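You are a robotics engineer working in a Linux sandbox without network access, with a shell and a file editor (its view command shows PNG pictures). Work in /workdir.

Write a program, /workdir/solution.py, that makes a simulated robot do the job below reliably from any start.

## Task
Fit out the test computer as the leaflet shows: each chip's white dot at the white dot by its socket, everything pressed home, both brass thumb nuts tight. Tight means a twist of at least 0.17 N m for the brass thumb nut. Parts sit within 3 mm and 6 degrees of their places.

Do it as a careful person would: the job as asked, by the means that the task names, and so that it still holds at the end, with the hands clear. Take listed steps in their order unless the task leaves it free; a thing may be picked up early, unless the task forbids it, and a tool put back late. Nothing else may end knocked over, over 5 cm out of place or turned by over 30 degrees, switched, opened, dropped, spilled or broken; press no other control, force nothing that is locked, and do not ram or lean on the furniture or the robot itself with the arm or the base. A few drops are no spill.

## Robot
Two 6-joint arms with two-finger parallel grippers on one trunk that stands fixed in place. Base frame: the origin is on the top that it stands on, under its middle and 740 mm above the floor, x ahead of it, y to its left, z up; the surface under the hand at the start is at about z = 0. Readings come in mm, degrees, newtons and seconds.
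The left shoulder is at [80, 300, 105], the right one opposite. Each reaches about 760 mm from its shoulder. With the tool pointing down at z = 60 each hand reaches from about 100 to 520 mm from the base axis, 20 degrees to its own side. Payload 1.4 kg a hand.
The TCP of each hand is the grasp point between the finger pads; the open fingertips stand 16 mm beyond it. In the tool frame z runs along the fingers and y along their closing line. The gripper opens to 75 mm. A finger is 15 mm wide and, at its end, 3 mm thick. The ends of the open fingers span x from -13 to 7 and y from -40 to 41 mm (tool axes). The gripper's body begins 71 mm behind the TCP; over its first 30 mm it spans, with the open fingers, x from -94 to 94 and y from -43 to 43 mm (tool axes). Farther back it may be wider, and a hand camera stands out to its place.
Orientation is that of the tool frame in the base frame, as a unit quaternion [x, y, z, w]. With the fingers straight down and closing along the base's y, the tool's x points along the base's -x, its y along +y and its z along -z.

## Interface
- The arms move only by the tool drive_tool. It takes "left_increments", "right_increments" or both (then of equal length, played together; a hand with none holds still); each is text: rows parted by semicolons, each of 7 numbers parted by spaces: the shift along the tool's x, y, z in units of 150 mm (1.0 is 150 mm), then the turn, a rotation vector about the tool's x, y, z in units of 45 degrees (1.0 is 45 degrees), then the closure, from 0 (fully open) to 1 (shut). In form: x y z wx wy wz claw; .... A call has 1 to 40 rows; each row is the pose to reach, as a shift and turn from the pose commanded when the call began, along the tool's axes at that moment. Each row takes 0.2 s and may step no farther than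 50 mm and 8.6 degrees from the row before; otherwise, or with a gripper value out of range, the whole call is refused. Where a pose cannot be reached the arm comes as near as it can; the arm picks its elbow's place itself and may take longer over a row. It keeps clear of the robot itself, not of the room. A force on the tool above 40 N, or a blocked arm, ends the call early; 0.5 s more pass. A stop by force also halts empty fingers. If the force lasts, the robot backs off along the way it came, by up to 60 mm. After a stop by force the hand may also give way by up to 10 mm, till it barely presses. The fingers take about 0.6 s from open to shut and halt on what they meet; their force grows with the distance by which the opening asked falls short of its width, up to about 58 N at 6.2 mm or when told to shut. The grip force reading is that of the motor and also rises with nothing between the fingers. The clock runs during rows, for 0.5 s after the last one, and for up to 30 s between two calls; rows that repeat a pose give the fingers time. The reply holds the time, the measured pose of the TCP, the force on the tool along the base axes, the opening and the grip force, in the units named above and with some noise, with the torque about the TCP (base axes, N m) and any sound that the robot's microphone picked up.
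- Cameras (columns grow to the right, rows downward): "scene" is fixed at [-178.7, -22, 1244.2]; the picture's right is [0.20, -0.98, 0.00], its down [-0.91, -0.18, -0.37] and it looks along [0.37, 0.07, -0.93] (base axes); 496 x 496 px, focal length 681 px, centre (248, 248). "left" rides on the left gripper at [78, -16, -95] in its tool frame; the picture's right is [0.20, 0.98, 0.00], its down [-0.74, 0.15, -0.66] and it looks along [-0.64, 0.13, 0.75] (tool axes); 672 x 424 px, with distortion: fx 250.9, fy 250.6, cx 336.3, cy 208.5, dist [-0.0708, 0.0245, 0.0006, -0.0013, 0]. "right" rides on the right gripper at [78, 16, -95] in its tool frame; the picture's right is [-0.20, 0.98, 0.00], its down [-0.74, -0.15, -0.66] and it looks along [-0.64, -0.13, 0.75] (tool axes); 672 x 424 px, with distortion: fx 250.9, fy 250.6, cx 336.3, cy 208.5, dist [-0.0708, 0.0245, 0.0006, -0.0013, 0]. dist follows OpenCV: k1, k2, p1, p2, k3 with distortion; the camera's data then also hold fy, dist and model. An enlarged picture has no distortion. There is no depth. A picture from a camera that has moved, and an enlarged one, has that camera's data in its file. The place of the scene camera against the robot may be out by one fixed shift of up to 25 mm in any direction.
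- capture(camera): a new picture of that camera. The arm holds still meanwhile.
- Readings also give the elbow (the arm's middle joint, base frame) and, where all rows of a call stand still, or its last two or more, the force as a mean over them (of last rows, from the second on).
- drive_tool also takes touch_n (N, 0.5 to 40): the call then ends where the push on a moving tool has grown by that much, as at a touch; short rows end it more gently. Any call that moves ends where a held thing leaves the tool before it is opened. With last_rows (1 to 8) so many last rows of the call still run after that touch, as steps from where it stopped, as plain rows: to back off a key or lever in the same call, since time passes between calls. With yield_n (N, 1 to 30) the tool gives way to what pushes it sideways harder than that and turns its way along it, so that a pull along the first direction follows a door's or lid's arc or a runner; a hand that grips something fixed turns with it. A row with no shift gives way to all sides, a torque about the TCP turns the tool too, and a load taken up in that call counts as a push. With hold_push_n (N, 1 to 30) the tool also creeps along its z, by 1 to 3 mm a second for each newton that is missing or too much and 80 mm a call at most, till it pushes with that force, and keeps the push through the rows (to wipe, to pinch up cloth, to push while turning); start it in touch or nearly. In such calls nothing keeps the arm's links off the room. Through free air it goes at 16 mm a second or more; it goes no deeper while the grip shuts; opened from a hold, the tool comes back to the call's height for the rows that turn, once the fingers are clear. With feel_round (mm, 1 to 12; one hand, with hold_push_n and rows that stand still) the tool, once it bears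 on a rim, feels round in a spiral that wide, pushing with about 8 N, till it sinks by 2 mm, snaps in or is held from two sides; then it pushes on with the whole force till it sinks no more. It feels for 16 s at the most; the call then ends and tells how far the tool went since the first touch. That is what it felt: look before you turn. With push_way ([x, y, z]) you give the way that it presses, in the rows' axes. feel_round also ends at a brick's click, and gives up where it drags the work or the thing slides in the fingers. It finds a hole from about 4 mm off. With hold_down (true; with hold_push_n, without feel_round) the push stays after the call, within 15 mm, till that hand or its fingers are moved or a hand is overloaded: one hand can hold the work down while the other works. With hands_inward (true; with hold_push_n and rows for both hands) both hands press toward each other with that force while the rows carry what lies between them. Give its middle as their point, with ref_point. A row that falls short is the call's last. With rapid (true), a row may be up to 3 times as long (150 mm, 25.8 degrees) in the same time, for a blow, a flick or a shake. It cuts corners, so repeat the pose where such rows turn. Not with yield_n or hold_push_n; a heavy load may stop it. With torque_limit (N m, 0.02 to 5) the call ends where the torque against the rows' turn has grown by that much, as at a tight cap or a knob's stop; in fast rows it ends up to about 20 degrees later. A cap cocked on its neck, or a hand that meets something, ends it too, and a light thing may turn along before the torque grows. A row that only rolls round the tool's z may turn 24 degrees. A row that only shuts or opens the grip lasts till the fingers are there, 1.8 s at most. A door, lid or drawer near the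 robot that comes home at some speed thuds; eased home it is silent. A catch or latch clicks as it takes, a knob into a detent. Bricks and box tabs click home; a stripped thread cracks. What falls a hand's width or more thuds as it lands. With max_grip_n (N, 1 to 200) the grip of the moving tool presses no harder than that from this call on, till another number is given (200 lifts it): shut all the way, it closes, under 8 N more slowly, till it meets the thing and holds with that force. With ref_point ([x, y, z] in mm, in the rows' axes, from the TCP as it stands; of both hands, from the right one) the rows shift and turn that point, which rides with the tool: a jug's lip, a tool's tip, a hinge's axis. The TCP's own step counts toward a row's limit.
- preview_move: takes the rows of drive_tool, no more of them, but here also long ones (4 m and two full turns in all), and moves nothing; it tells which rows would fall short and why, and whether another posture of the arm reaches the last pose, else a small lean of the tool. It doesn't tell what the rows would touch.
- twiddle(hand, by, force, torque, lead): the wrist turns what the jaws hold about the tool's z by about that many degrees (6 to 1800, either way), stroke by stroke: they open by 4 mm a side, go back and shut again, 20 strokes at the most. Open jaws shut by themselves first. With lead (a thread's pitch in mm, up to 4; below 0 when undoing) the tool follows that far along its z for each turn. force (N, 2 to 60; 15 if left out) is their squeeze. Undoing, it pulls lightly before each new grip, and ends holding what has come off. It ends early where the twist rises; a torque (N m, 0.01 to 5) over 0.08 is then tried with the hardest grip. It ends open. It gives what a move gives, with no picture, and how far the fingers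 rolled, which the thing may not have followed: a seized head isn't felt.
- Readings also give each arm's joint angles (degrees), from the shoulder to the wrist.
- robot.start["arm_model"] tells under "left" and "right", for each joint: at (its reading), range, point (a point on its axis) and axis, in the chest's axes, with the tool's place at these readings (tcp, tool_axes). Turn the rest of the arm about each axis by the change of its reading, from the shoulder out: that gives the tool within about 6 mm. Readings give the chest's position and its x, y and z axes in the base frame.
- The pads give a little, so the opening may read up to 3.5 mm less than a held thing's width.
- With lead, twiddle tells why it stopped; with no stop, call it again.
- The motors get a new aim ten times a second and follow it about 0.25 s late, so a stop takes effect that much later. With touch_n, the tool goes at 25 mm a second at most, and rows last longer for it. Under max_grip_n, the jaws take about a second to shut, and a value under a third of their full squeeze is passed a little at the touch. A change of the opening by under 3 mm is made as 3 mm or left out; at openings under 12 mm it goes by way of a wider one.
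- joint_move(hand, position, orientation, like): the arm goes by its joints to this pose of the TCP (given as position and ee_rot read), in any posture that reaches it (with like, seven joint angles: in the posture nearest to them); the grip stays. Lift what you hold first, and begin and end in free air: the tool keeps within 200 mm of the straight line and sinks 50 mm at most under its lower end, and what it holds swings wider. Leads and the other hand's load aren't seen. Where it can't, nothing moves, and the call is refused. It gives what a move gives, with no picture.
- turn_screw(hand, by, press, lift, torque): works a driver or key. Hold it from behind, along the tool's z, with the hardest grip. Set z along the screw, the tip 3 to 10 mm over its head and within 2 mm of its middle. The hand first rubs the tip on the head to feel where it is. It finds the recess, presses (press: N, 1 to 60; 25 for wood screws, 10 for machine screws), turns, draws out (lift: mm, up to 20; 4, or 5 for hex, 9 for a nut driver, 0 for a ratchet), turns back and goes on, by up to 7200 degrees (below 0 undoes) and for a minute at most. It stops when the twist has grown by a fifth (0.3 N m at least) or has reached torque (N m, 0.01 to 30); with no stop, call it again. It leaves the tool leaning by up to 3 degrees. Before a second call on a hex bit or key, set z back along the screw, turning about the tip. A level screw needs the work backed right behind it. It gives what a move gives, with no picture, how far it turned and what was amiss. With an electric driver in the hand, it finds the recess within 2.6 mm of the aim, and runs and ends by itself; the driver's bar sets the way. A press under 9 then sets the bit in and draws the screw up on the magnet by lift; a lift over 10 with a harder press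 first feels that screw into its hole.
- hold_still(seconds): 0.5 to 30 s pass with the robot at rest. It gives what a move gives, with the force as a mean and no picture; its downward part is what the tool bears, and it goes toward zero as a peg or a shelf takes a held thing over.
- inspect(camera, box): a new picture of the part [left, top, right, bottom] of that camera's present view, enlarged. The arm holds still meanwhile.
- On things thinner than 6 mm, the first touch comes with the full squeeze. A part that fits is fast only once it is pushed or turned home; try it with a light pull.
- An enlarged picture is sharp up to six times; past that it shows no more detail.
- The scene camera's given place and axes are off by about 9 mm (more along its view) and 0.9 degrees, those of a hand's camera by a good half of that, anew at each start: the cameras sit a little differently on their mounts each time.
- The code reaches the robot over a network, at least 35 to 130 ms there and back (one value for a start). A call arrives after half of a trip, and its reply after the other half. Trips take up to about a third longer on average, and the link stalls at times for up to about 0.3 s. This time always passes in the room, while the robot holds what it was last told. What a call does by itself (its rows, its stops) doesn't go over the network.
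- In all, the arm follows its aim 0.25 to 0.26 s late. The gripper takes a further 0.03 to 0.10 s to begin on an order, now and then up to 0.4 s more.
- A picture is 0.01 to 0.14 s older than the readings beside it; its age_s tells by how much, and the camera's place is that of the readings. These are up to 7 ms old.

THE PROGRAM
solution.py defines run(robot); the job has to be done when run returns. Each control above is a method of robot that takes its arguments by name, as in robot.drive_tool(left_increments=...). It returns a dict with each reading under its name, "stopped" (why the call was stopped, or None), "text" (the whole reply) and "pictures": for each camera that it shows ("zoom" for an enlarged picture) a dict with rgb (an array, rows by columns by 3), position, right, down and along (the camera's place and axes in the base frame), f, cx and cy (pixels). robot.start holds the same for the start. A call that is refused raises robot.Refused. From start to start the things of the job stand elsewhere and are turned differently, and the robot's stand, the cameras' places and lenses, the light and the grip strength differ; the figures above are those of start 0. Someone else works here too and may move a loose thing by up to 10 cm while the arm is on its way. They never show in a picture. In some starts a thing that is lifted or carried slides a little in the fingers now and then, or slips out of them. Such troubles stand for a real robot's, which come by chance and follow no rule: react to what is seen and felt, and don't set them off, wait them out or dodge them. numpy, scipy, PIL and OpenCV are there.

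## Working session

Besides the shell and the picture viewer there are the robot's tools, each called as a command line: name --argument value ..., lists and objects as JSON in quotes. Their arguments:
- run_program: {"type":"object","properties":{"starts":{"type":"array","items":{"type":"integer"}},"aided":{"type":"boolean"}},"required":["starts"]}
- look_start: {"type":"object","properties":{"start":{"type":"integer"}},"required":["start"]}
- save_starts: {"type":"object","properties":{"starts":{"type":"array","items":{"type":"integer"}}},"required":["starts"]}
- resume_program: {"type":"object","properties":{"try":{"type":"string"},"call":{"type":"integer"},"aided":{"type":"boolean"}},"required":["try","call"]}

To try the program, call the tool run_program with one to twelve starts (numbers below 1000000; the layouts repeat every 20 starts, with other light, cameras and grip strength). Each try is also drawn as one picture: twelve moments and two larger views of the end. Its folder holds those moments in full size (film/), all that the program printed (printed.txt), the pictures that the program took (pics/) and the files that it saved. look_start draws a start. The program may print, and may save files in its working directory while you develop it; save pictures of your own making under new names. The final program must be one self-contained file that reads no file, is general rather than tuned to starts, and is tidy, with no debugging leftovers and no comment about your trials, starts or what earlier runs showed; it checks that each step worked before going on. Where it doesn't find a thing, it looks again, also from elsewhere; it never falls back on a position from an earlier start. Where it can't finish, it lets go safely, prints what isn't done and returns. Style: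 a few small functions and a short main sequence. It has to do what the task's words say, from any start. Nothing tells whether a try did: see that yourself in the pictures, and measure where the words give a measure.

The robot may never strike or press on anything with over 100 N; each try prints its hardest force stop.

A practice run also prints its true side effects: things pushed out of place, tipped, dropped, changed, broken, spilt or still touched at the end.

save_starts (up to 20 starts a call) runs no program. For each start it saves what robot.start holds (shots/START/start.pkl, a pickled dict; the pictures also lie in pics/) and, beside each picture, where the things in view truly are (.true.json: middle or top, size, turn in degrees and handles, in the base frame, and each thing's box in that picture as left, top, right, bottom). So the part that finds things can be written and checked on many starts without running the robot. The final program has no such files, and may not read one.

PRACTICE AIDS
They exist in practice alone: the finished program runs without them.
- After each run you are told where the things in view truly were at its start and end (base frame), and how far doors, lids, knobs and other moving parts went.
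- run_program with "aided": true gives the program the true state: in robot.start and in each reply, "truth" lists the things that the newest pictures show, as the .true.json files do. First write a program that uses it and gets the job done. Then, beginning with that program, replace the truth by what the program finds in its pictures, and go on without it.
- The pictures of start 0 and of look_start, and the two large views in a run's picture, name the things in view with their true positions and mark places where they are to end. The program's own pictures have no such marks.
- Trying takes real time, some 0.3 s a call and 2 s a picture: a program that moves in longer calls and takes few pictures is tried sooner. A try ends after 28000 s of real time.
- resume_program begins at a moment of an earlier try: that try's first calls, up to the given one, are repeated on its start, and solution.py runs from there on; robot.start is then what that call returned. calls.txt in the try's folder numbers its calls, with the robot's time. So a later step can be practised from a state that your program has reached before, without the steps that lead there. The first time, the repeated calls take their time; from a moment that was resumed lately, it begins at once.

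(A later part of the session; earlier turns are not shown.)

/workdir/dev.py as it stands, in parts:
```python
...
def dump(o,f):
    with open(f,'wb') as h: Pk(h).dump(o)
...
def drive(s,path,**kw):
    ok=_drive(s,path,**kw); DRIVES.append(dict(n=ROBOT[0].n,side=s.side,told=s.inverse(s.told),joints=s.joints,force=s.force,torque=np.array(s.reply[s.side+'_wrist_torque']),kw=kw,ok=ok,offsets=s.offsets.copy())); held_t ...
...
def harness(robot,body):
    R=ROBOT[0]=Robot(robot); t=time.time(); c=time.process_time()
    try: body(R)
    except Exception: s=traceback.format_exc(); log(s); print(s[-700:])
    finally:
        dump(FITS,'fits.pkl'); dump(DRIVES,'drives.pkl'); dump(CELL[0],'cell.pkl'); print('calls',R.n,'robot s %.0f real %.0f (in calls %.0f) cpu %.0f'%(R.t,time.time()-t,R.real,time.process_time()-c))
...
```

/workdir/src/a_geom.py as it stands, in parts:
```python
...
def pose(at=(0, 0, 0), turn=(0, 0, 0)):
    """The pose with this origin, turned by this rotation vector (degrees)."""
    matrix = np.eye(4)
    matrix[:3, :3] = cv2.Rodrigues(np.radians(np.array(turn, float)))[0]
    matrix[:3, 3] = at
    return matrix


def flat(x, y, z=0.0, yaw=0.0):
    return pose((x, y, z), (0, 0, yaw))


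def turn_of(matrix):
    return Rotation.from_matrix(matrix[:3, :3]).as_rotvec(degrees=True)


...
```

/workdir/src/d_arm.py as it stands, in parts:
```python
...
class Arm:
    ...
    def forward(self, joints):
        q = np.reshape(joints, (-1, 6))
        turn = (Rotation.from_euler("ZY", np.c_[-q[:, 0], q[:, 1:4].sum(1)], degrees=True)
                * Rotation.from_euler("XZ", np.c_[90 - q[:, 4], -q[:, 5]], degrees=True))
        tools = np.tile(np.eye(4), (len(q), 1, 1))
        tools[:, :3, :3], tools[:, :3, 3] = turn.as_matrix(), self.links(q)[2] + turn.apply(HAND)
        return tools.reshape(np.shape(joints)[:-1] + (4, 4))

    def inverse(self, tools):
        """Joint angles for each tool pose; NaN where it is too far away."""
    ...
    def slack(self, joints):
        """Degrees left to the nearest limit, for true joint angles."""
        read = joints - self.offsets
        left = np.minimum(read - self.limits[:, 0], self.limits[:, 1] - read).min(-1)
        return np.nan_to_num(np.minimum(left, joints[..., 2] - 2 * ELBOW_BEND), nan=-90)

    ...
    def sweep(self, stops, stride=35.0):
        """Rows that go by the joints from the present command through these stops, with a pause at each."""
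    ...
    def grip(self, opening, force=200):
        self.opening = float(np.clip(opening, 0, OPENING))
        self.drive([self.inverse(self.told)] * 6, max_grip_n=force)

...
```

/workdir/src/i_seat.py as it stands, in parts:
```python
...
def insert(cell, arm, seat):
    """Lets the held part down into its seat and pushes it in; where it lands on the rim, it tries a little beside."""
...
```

```bash
cd /workdir; cat > solution.py <<'E'
import sys; sys.path.insert(0,'/workdir')
from dev import *
def body(robot):
    arms=[Arm(robot,s) for s in ('left','right')]; rng=np.random.default_rng(2); D=[]
    for a in arms: a.grip(30); a.drive(a.sweep([PARKED]))
    for side,n in ((0,260),(1,400)):
      arm=arms[side]; q0=np.array([0,10,100,65,90,0.]) if side==0 else np.array([-60,40,70,60,90,0.]); arm.drive(arm.sweep([q0]))
      while len(D)<n:
        bearing=rng.uniform(-70,60); yaw=rng.uniform(-115,115) if side==0 else rng.uniform(0,180)-bearing; tilt=rng.choice([0,0,-10,10,20,-20,30,30,-30,38,45] if side==0 else [-20,-30,-38,-46]); z=rng.choice([16,16,20,35,45])
        d=np.exp(1j*np.radians(bearing)); rs=np.arange(200,40,-5.); foot=arms[0].foot
        T=np.array([flat((foot+r*d).real,(foot+r*d).imag,z,bearing+yaw)@pose(turn=(0,180+tilt,0)) for r in rs]); Q=arm.inverse(T); ok=arm.slack(Q)>1
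        if ok.sum()<8: continue
        i=np.flatnonzero(ok); i=i[i-i[0]==np.arange(len(i))]; T,Q=T[i],Q[i]
        S=inv(arm.told)@np.concatenate([arm.forward(np.linspace(q0,Q[0],5)[1:-1]),T])
        o=robot.r.preview_move(**{arm.side+'_increments':';'.join(' '.join('%.5f'%v for v in np.r_[s[:3,3]/150,turn_of(s)/45,.6]) for s in S)}); D.append((Q,side,(bearing,yaw,tilt,z),rs[i],o['text']))
      arm.drive(arm.sweep([PARKED]))
    pickle.dump(D,open('D.pkl','wb'))
def run(robot): harness(robot,body)
E
```

```text
(no output)
```

run_program --starts '[9]'

```text
start 9: the program ran to its end; ended at 43 s after 408 calls; force stops 0; side effects: none; picture: runs/054_start9/film.png
truly, at the start (base frame, mm): card clamp bar middle [466.0, 159.0, 4.0], turned 174.0 degrees; processor chip middle [240.0, 222.0, 16.0], turned -90.0 degrees; video chip middle [330.0, 263.0, 16.0], turned 90.0 degrees; test rom chip middle [240.0, 296.0, 16.0], turned 90.0 degrees; test rom chip middle [285.0, 289.0, 16.0], turned -90.0 degrees; clock chip middle [285.0, 221.0, 18.0], turned -90.0 degrees; heat sink middle [340.0, 380.0, 6.0], turned 10.0 degrees; blade fuse middle [363.0, 181.0, 3.0], turned -69.0 degrees; memory module middle [208.0, -200.0, 20.0], turned -102.0 degrees; memory module middle [235.0, -206.0, 20.0], turned -102.0 degrees; memory module middle [262.0, -211.0, 20.0], turned -102.0 degrees; blue plug-in card middle [331.0, -225.0, 41.0], turned -102.0 degrees; yellow plug-in card middle [364.0, -232.0, 41.0], turned -102.0 degrees; red plug-in card middle [297.0, -219.0, 41.0], turned -102.0 degrees; brass thumb nut middle [456.0, -41.0, 7.0], turned 53.0 degrees; brass thumb nut middle [453.0, -93.0, 7.0], turned -10.0 degrees
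truly, at the end (base frame, mm): card clamp bar middle [466.0, 159.0, 4.0], turned 174.0 degrees; processor chip middle [240.0, 222.0, 16.0], turned -90.0 degrees; video chip middle [330.0, 263.0, 16.0], turned 90.0 degrees; test rom chip middle [240.0, 296.0, 16.0], turned 90.0 degrees; test rom chip middle [285.0, 289.0, 16.0], turned -90.0 degrees; clock chip middle [285.0, 221.0, 18.0], turned -90.0 degrees; heat sink middle [340.0, 380.0, 6.0], turned 10.0 degrees; blade fuse middle [363.0, 181.0, 3.0], turned -69.0 degrees; memory module middle [208.0, -200.0, 20.0], turned -102.0 degrees; memory module middle [235.0, -206.0, 20.0], turned -102.0 degrees; memory module middle [262.0, -211.0, 20.0], turned -102.0 degrees; blue plug-in card middle [331.0, -225.0, 41.0], turned -102.0 degrees; yellow plug-in card middle [364.0, -232.0, 41.0], turned -102.0 degrees; red plug-in card middle [297.0, -219.0, 41.0], turned -102.0 degrees; brass thumb nut middle [456.0, -41.0, 7.0], turned 53.0 degrees; control panel middle [355.0, -438.0, 28.0], turned 0.0 degrees
calls 8 robot s 43 real 57 (in calls 4) cpu 3
```

```bash
cd /workdir; ls; wc -l src/*.py; cat core.py; cat dev.py; cat res.sh; cat old/sol_full.py
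```

```text
BF.pkl
FY.pkl
__pycache__
ba.py
ba_board.py
ba_finger.py
boards.pkl
cal6.pkl
chk.py
core.py
dev.py
diag.py
ed.py
f1.txt
f2.txt
feas.py
kin.py
lab.py
mont.py
montage.py
o1.py
old
pics
res.sh
runs
shots
solution.py
src
start0
summ.py
t1.py
t10.py
t11.py
t12.py
t13.py
t14.py
t15.py
t16.py
t17.py
t18.py
t19.py
t2.py
t20.py
t21.py
t22.py
t23.py
t24.py
t25.py
t26.py
t27.py
t28.py
t29.py
t3.py
t30.py
t31.py
t32.py
t33.py
t34.py
t35.py
t36.py
t37.py
t4.py
t5.py
t6.py
t7.py
t8.py
t9.py
truths.py
v
x_views.py
  118 src/a_geom.py
  140 src/b_models.py
  239 src/c_vision.py
  186 src/d_arm.py
  110 src/e_plan.py
  167 src/f_cell.py
  216 src/g_survey.py
  206 src/h_handle.py
  189 src/i_seat.py
  119 src/j_main.py
 1690 total
import glob,os,sys
exec(compile(''.join(open(f).read() for f in sorted(glob.glob('/workdir/src/[a-z]_*.py'))),'/workdir/all.py','exec'))
import pickle,json,time
np.set_printoptions(precision=2,suppress=True,linewidth=200)
def loadpic(f):
    p=json.load(open(f[:-4]+'.json')); p['rgb']=cv2.imread(f)[...,::-1].copy(); return mkpic(p)
def mkpic(p):
    p=dict(p)
    if 'dist' in p:
        K=np.array([[p['f'],0,p['cx']-.5],[0,p['fy'],p['cy']-.5],[0,0,1]]);K2=K.copy();K2[1,1]=p['f']
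        p['rgb']=cv2.undistort(p['rgb'],K,np.array(p['dist']),None,K2)
    return Picture(p)
def overlay(pic,things,others=[],s=1,crop=False,im=None):
    if im is None: im=cv2.resize(pic.rgb[...,::-1],None,fx=s,fy=s,interpolation=cv2.INTER_CUBIC)
    e=visible_edges(pic,things,others,1500)
    if len(e.points):
        px,n,off,st=edge_evidence(pic,e,e.points,e.tangents,1)
        for (u,v),g in zip(px,st.max(1)):
            u,v=int((u+.5)*s),int((v+.5)*s); im[v:v+1+(s>1),u:u+1+(s>1)]=(0,255,255) if g>0.2 else (0,0,255)
        if crop:
            a=np.maximum((px.min(0)-25)*s,0).astype(int);b=((px.max(0)+25)*s).astype(int); im=im[a[1]:b[1],a[0]:b[0]]
    return im
def sheet(ims,cols,f='/workdir/v/a.png',size=None):
    if size: ims=[cv2.resize(i,None,fx=min(size[0]/i.shape[1],size[1]/i.shape[0]),fy=min(size[0]/i.shape[1],size[1]/i.shape[0]),interpolation=cv2.INTER_AREA) for i in ims]
    H=max(i.shape[0] for i in ims);W=max(i.shape[1] for i in ims)
    M=np.zeros((-(-len(ims)//cols)*H,cols*W,3),np.uint8)
    for k,i in enumerate(ims):
        r,c=divmod(k,cols); M[r*H:r*H+i.shape[0],c*W:c*W+i.shape[1]]=i
    cv2.imwrite(f,M)
def label(im,t):
    im=np.ascontiguousarray(im); cv2.putText(im,t,(3,14),0,0.5,(0,0,0),3); cv2.putText(im,t,(3,14),0,0.5,(255,255,255),1); return im
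def out(*a): print(*a,file=open('log.txt','a'))
"""development harness: wraps the robot, logs every fit"""
import core, io, traceback
from core import *
G=core.__dict__
def shape_names():
    return _shape_names()
@functools.cache
def _shape_names():
    N={}
    for k,v in G.items():
        if isinstance(v,(Shape,G.get('Kind',Shape))): N[id(v)]=(k,)
        if hasattr(v,'shape') and isinstance(v.shape,Shape): N[id(v.shape)]=(k,'shape')
        if k in('FINGERS','CARDS','COVER'):
            for kk,vv in (enumerate(v.values()) if k=='COVER' else v.items() if isinstance(v,dict) else enumerate(v)):
                N[id(vv)]=(k,'[]',kk)
                if hasattr(vv,'shape'): N[id(vv.shape)]=(k,'[]s',kk)
    return N
class Pk(pickle.Pickler):
    def __init__(s,f): super().__init__(f); s.N=shape_names()
    def persistent_id(s,o):
        if isinstance(o,Robot): return ('robot',)
        if type(o).__name__=='Picture' and not getattr(o,'_raw',0): return ('pic',getattr(o,'call',0),getattr(o,'cam','left'),o.pose,o.given,getattr(o,'tint',1.0))
        return s.N.get(id(o))
class Un(pickle.Unpickler):
    def __init__(s,f,run,robot=None): super().__init__(f); s.run=run; s.robot=robot; s.cache={}
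    def persistent_load(s,p):
        if p[0]=='robot': return s.robot
        if p[0]=='pic': return LazyPic(s.run,*p[1:]) if s.robot is None else LazyPic(s.run,*p[1:]).get()
        v=G[p[0]]
        if p[0]=='COVER': v=list(v.values())
        return v if len(p)==1 else v.shape if p[1]=='shape' else v[p[2]] if p[1]=='[]' else v[p[2]].shape
@functools.cache
def pic_index(run): return [(f[:-5]+'.png',json.load(open(f))) for f in sorted(glob.glob(f'{run}/pics/*_*.json')) if 'true' not in f]
def pic_file(run,cam,given,call):
    if not call:
        f=f'{run}/pics/000_{cam}.png'
        return f if os.path.exists(f) else sorted(glob.glob(f"/workdir/runs/*_start{run.split('_start')[1]}/pics/000_{cam}.png"))[0]
    L=[(f,d) for f,d in pic_index(run) if f.endswith(cam+'.png') and abs(np.array(d['position'])-given[:3,3]).max()<.01 and abs(np.array(d['along'])-given[:3,2]).max()<2e-4]
    if isinstance(call,tuple): L=[(f,d) for f,d in L if (d['f'],d['cx'],d['cy'],d.get('age_s'))==call[1:]]
    if not L:
        for other in sorted(glob.glob(f"/workdir/runs/*_start{run.split('_start')[1]}"))[::-1]:
            if os.path.basename(other)<os.path.basename(run): return pic_file(other,cam,given,call)
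    return L[0][0]
class LazyPic:
    def __init__(s,*a): s.a=a; s.call=a[1]
    def get(s):
        run,call,cam,P,given,tint=s.a; f=pic_file(run,cam,given,call)
        d=json.load(open(f[:-4]+'.json')); d['rgb']=cv2.imread(f)[...,::-1].copy(); p=Picture(d,tint); p.pose,p.given=P,given; p.call,p.cam,p.tint=call,cam,tint; return p
def dump(o,f):
    with open(f,'wb') as h: Pk(h).dump(o)
def undump(run,f,robot=None): return Un(open(f'{run}/{f}','rb'),run,robot).load()
class Robot:
    def __init__(s,r): s.r=r; s.start=r.start; s.Refused=r.Refused; s.n=0; s.p=0; s.t=0; s.real=0; s.truth=r.start.get('truth')
    def __getattr__(s,name):
        def call(**kw):
            t=time.time(); s.n+=1; s.p+=1+(name=='inspect'); o=getattr(s.r,name)(**kw); s.real+=time.time()-t; s.t=o.get('t',s.t); s.last=o
            for c,p in o.get('pictures',{}).items(): p['call'],p['cam']=(s.n,p['f'],p['cx'],p['cy'],p.get('age_s')),c
            if o.get('truth'): s.truth=o['truth']
            if o.get('stopped') or 'out of reach' in o.get('text','') or (name in ('twiddle',) or 'feel_round' in kw) or 'ound' in o.get('text',''):
                log('  REPLY',name,{k:v for k,v in kw.items() if 'incr' not in k},'|',o.get('stopped'),'|',' / '.join(l for l in o['text'].split('\n') if not any(l.strip().startswith(w) for w in SKIP))[:420])
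            return o
        return call
SKIP=('t:','left_','right_','chest','stopped')
ROBOT=[None]; FITS=[]
def log(*a): R=ROBOT[0]; out('%4d %6.0f'%(R.n,R.t) if R else '',*a)
G['log']=log
_init=Picture.__init__
def init(s,data,tint=1.0):
    _init(s,data,tint); s.call=data.get('call',0); s.cam=data.get('cam','scene' if data['rgb'].shape[1]==496 else 'left'); s.tint=tint
Picture.__init__=init
_fit=fit
def name_of(t): return getattr(getattr(t,'kind',None),'name',None) or (shape_names().get(id(t.shape)) or ('?',))[0]
def fit(picture,things,others,doubt,frame=None,tries=1,enough=0.75):
    t=time.time(); f=_fit(picture,things,others,doubt,frame,tries,enough)
    if ROBOT[0] and not (sys._getframe(1).f_code.co_name=='find_stock' and f.score<0.5):
        cp=lambda L:[Thing(x.shape,x.pose.copy()) for x in L]
        FITS.append(dict(pic=picture,things=cp(things),others=cp(others),doubt=doubt,frame=frame,tries=tries,enough=enough,motion=f.motion,score=f.score,count=f.count,name=name_of(things[0]),by=sys._getframe(1).f_code.co_name))
        log('   fit#%d'%(len(FITS)-1),FITS[-1]['by'],FITS[-1]['name'],'%.2f n=%d'%(f.score,f.count),gap(things[0].pose,f.motion@things[0].pose).round(1),'%.1fs'%(time.time()-t))
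        FITS[-1]['pic']=light(picture)
    return f
def light(p):
    q=Picture.__new__(Picture); q.__dict__={k:v for k,v in p.__dict__.items() if k not in('log','rgb')}; return q
G['fit']=fit
CELL=[None]; _cinit=Cell.__init__
def cinit(s,*a): _cinit(s,*a); CELL[0]=s
Cell.__init__=cinit
_route=route
def route(arm,goal,relief,load=None):
    try: return _route(arm,goal,relief,load)
    except Trouble: log('NO ROUTE',arm.side,arm.joints+arm.offsets,goal); raise
G['route']=route
DRIVES=[]; _drive=Arm.drive
def drive(s,path,**kw):
    ok=_drive(s,path,**kw); DRIVES.append(dict(n=ROBOT[0].n,side=s.side,told=s.inverse(s.told),joints=s.joints,force=s.force,torque=np.array(s.reply[s.side+'_wrist_torque']),kw=kw,ok=ok,offsets=s.offsets.copy())); held_truth(s); return ok
Arm.drive=drive
LASTH=[None]
def held_truth(a):
    p=a.held
    if not p or not ROBOT[0].truth: LASTH[0]=None; return
    P=a.forward(a.joints+a.offsets); c=carry(P@p.in_hand,(p.kind.shape.bounds[:,0].min(0)+p.kind.shape.bounds[:,1].max(0))/2)
    T=[t for t in ROBOT[0].truth if p.kind.name.split()[0].lower() in t['name'] and norm(t['centre']-c)<40 and 'holder' not in t['name'] and 'rack' not in t['name']]
    if T:
        t=min(T,key=lambda t:norm(t['centre']-c)); log('      held',(t['centre']-c).round(0),'tilt',t['tilt'],'est %.0f'%np.degrees(np.arccos((P@p.in_hand)[2,2])),'w',a.width,'F',a.force)
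def truth(name):
    return [(t['centre'],t['foot_top_z'],t['yaw'],t['tilt']) for t in (ROBOT[0].truth or []) if name in t['name']]
G['truth']=truth
def checkpoint(): dump(CELL[0],'cell_%d.pkl'%ROBOT[0].n); log('CHECKPOINT')
def resume(robot,run,n):
    run='/workdir/runs/'+run; robot.n=n; cell=CELL[0]=undump(run,'cell_%d.pkl'%n,robot)
    cell.searched=getattr(cell,'searched',set()); cell.bound_for=None; cell.setbacks=0; cell.chance=np.random.default_rng(0)
    for a in cell.arms: a.read(robot.start); a.drift=getattr(a,'drift',np.eye(4))
    return cell
def side_view(cell,arm,name):
    other=cell.arms[arm is cell.arms[0]]; part=arm.held
    T=flat(270,-110 if arm.side=='right' else 110,135)@pose(turn=(0,170,0)); cell.travel(arm,arm.inverse(T)); part.pose=arm.tool@part.in_hand
    target=carry(part.pose,(0,0,part.kind.height/3)); J,st=viewpoints(other,target,(260,),Relief(cell.things(part)+[Thing(ROOM,cell.board.pose)])); C=other.forward(J)@other.mount
    k=np.argmax(abs((C[:,:3,3]-target)@part.pose[:3,1])/norm(C[:,:3,3]-target,axis=1)-norm(C[:,:3,3]-target,axis=1)/1000)
    home=other.inverse(other.told); other.drive(other.sweep([J[k]-other.offsets])); p=other.look(corners_of(part,20)); dump((light(p),part,arm.fingers(arm.tool)),name+'.pkl'); other.drive(other.sweep([home]))
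def harness(robot,body):
    R=ROBOT[0]=Robot(robot); t=time.time(); c=time.process_time()
    try: body(R)
    except Exception: s=traceback.format_exc(); log(s); print(s[-700:])
    finally:
        dump(FITS,'fits.pkl'); dump(DRIVES,'drives.pkl'); dump(CELL[0],'cell.pkl'); print('calls',R.n,'robot s %.0f real %.0f (in calls %.0f) cpu %.0f'%(R.t,time.time()-t,R.real,time.process_time()-c))
def show(run,idx,cols=3,size=(560,354),crop=False,f='/workdir/v/a.png',refit=False):
    F=undump(run,'fits.pkl'); ims=[]
    for i in idx:
        d=F[i]; p=d['pic'].get(); m,s=d['motion'],d['score']
        if refit: r=_fit(p,d['things'],d['others'],d['doubt'],d['frame'],d['tries'],d['enough']); m,s=r.motion,r.score
        ims.append(label(overlay(p,[Thing(t.shape,m@t.pose) for t in d['things']],d['others'],2 if size[0]>680 or crop else 1,crop),f"#{i} c{p.call[0] if p.call else 0} {d['name']} {s:.2f}"))
    sheet(ims,cols,f,size)
def true_pose(t):
    c=np.array(t['centre']); return flat(c[0],c[1],t['foot_top_z'][0],t['yaw'])
KINDS={'processor chip':PROCESSOR,'video chip':VIDEO,'test rom chip':ROM,'clock chip':CLOCK,'heat sink':SINK,'blade fuse':FUSE,'memory module':MEMORY,'red plug-in card':CARDS[0],'yellow plug-in card':CARDS[1],'blue plug-in card':CARDS[2],'card clamp bar':BAR,'brass thumb nut':NUT}
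def setup6(robot,arms=('left',)):
    cell=Cell(robot); cell.board.pose=find_board(cell.scene,[],(300,100),450,(10,10,.3,.1,.1,4))[1]
    for arm in cell.arms:
        if arm.side in arms:
            cell.calibrate(arm)
            if len(arms)>1: park(cell,arm)
    C=cell.board.pose@inv(flat(315,30,0,-90))@flat(0,2)
    return parts6(cell)
def parts6(cell):
    C=cell.board.pose@inv(flat(315,30,0,-90))@flat(0,2)
    tray,rack=cell.holders=[Thing(TRAY,C@flat(248,262,0,-93)@flat(6.5,23.7)),Thing(RACK,C@flat(240,-208,0,-89)@flat(2.5,0))]
    L=[(PROCESSOR,flat(203,226,11.5,-93)),(VIDEO,flat(295,262,11.5,87)),(ROM,flat(251,290,11.5,-93)),(ROM,flat(207,300,11.5,87)),(CLOCK,flat(248,222,11.5,-93)),(SINK,flat(459,330,0,49)),(BAR,flat(451,63,0,92)),(NUT,flat(456,-52)),(NUT,flat(434,-195))]
    L+=[(LYING_FUSE,flat(x,y,0,a+90)@flat(-8.3,0)) for x,y,a in ((151,112,65),(147,27,143))]
    cell.parts=[Part(k,C@T,tray if i<5 else None) for i,(k,T) in enumerate(L)]
    cell.parts+=[Part(MEMORY,rack.pose@pose((0,-95+28*k,7.5),(2,0,0)),rack) for k in range(4)]+[Part(CARDS[c],rack.pose@pose((0,25+34*k,7.5),(1.5,0,0)),rack) for k,c in enumerate((0,2,1))]
    return cell
def park(cell,arm): cell.travel(arm,np.array([0,-20,85,70,90,0.]))
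def show2(items,cols=4,size=(500,316),crop=True):
    ims=[]
    for run,i in items:
        run=glob.glob(f'/workdir/runs/{run}')[0]; d=fits_of(run)[i]; p=d['pic'].get()
        im=overlay(p,[Thing(t.shape,d['motion']@t.pose) for t in d['things']],d['others'],2 if crop else 1,crop)
        k=min(size[0]/im.shape[1],size[1]/im.shape[0]); ims.append(label(cv2.resize(im,None,fx=k,fy=k,interpolation=cv2.INTER_AREA if k<1 else cv2.INTER_CUBIC),f"{run.split('start')[1]}#{i} {d['name']} {d['score']:.2f}"))
    sheet(ims,cols)
@functools.cache
def fits_of(run): return undump(run,'fits.pkl')
#!/bin/bash
# res.sh RUN CALL [LAST_STEP]
sed "s/^RESUME=None/RESUME=('$1',$2)/; s/\[done:\]/[done:${3:-}]/" old/sol_full.py > solution.py
import sys; sys.path.insert(0,'/workdir')
from dev import *
RESUME=None
def body(robot):
    if RESUME: cell=resume(robot,*RESUME)
    else: cell=Cell(robot); set_up(cell); checkpoint()
    done=sum(p.holder is cell.board for p in cell.parts)
    try:
        for k,(kind,place) in list(enumerate(SEATS))[done:]:
            log('STEP',k,kind.name); do_step(cell,kind,place); checkpoint(); done=k+1
    except Trouble as e: print('stopped',e); log('STOPPED',e)
    finally: print('steps done',done)
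    stand_back(cell)
def run(robot): harness(robot,body)
```

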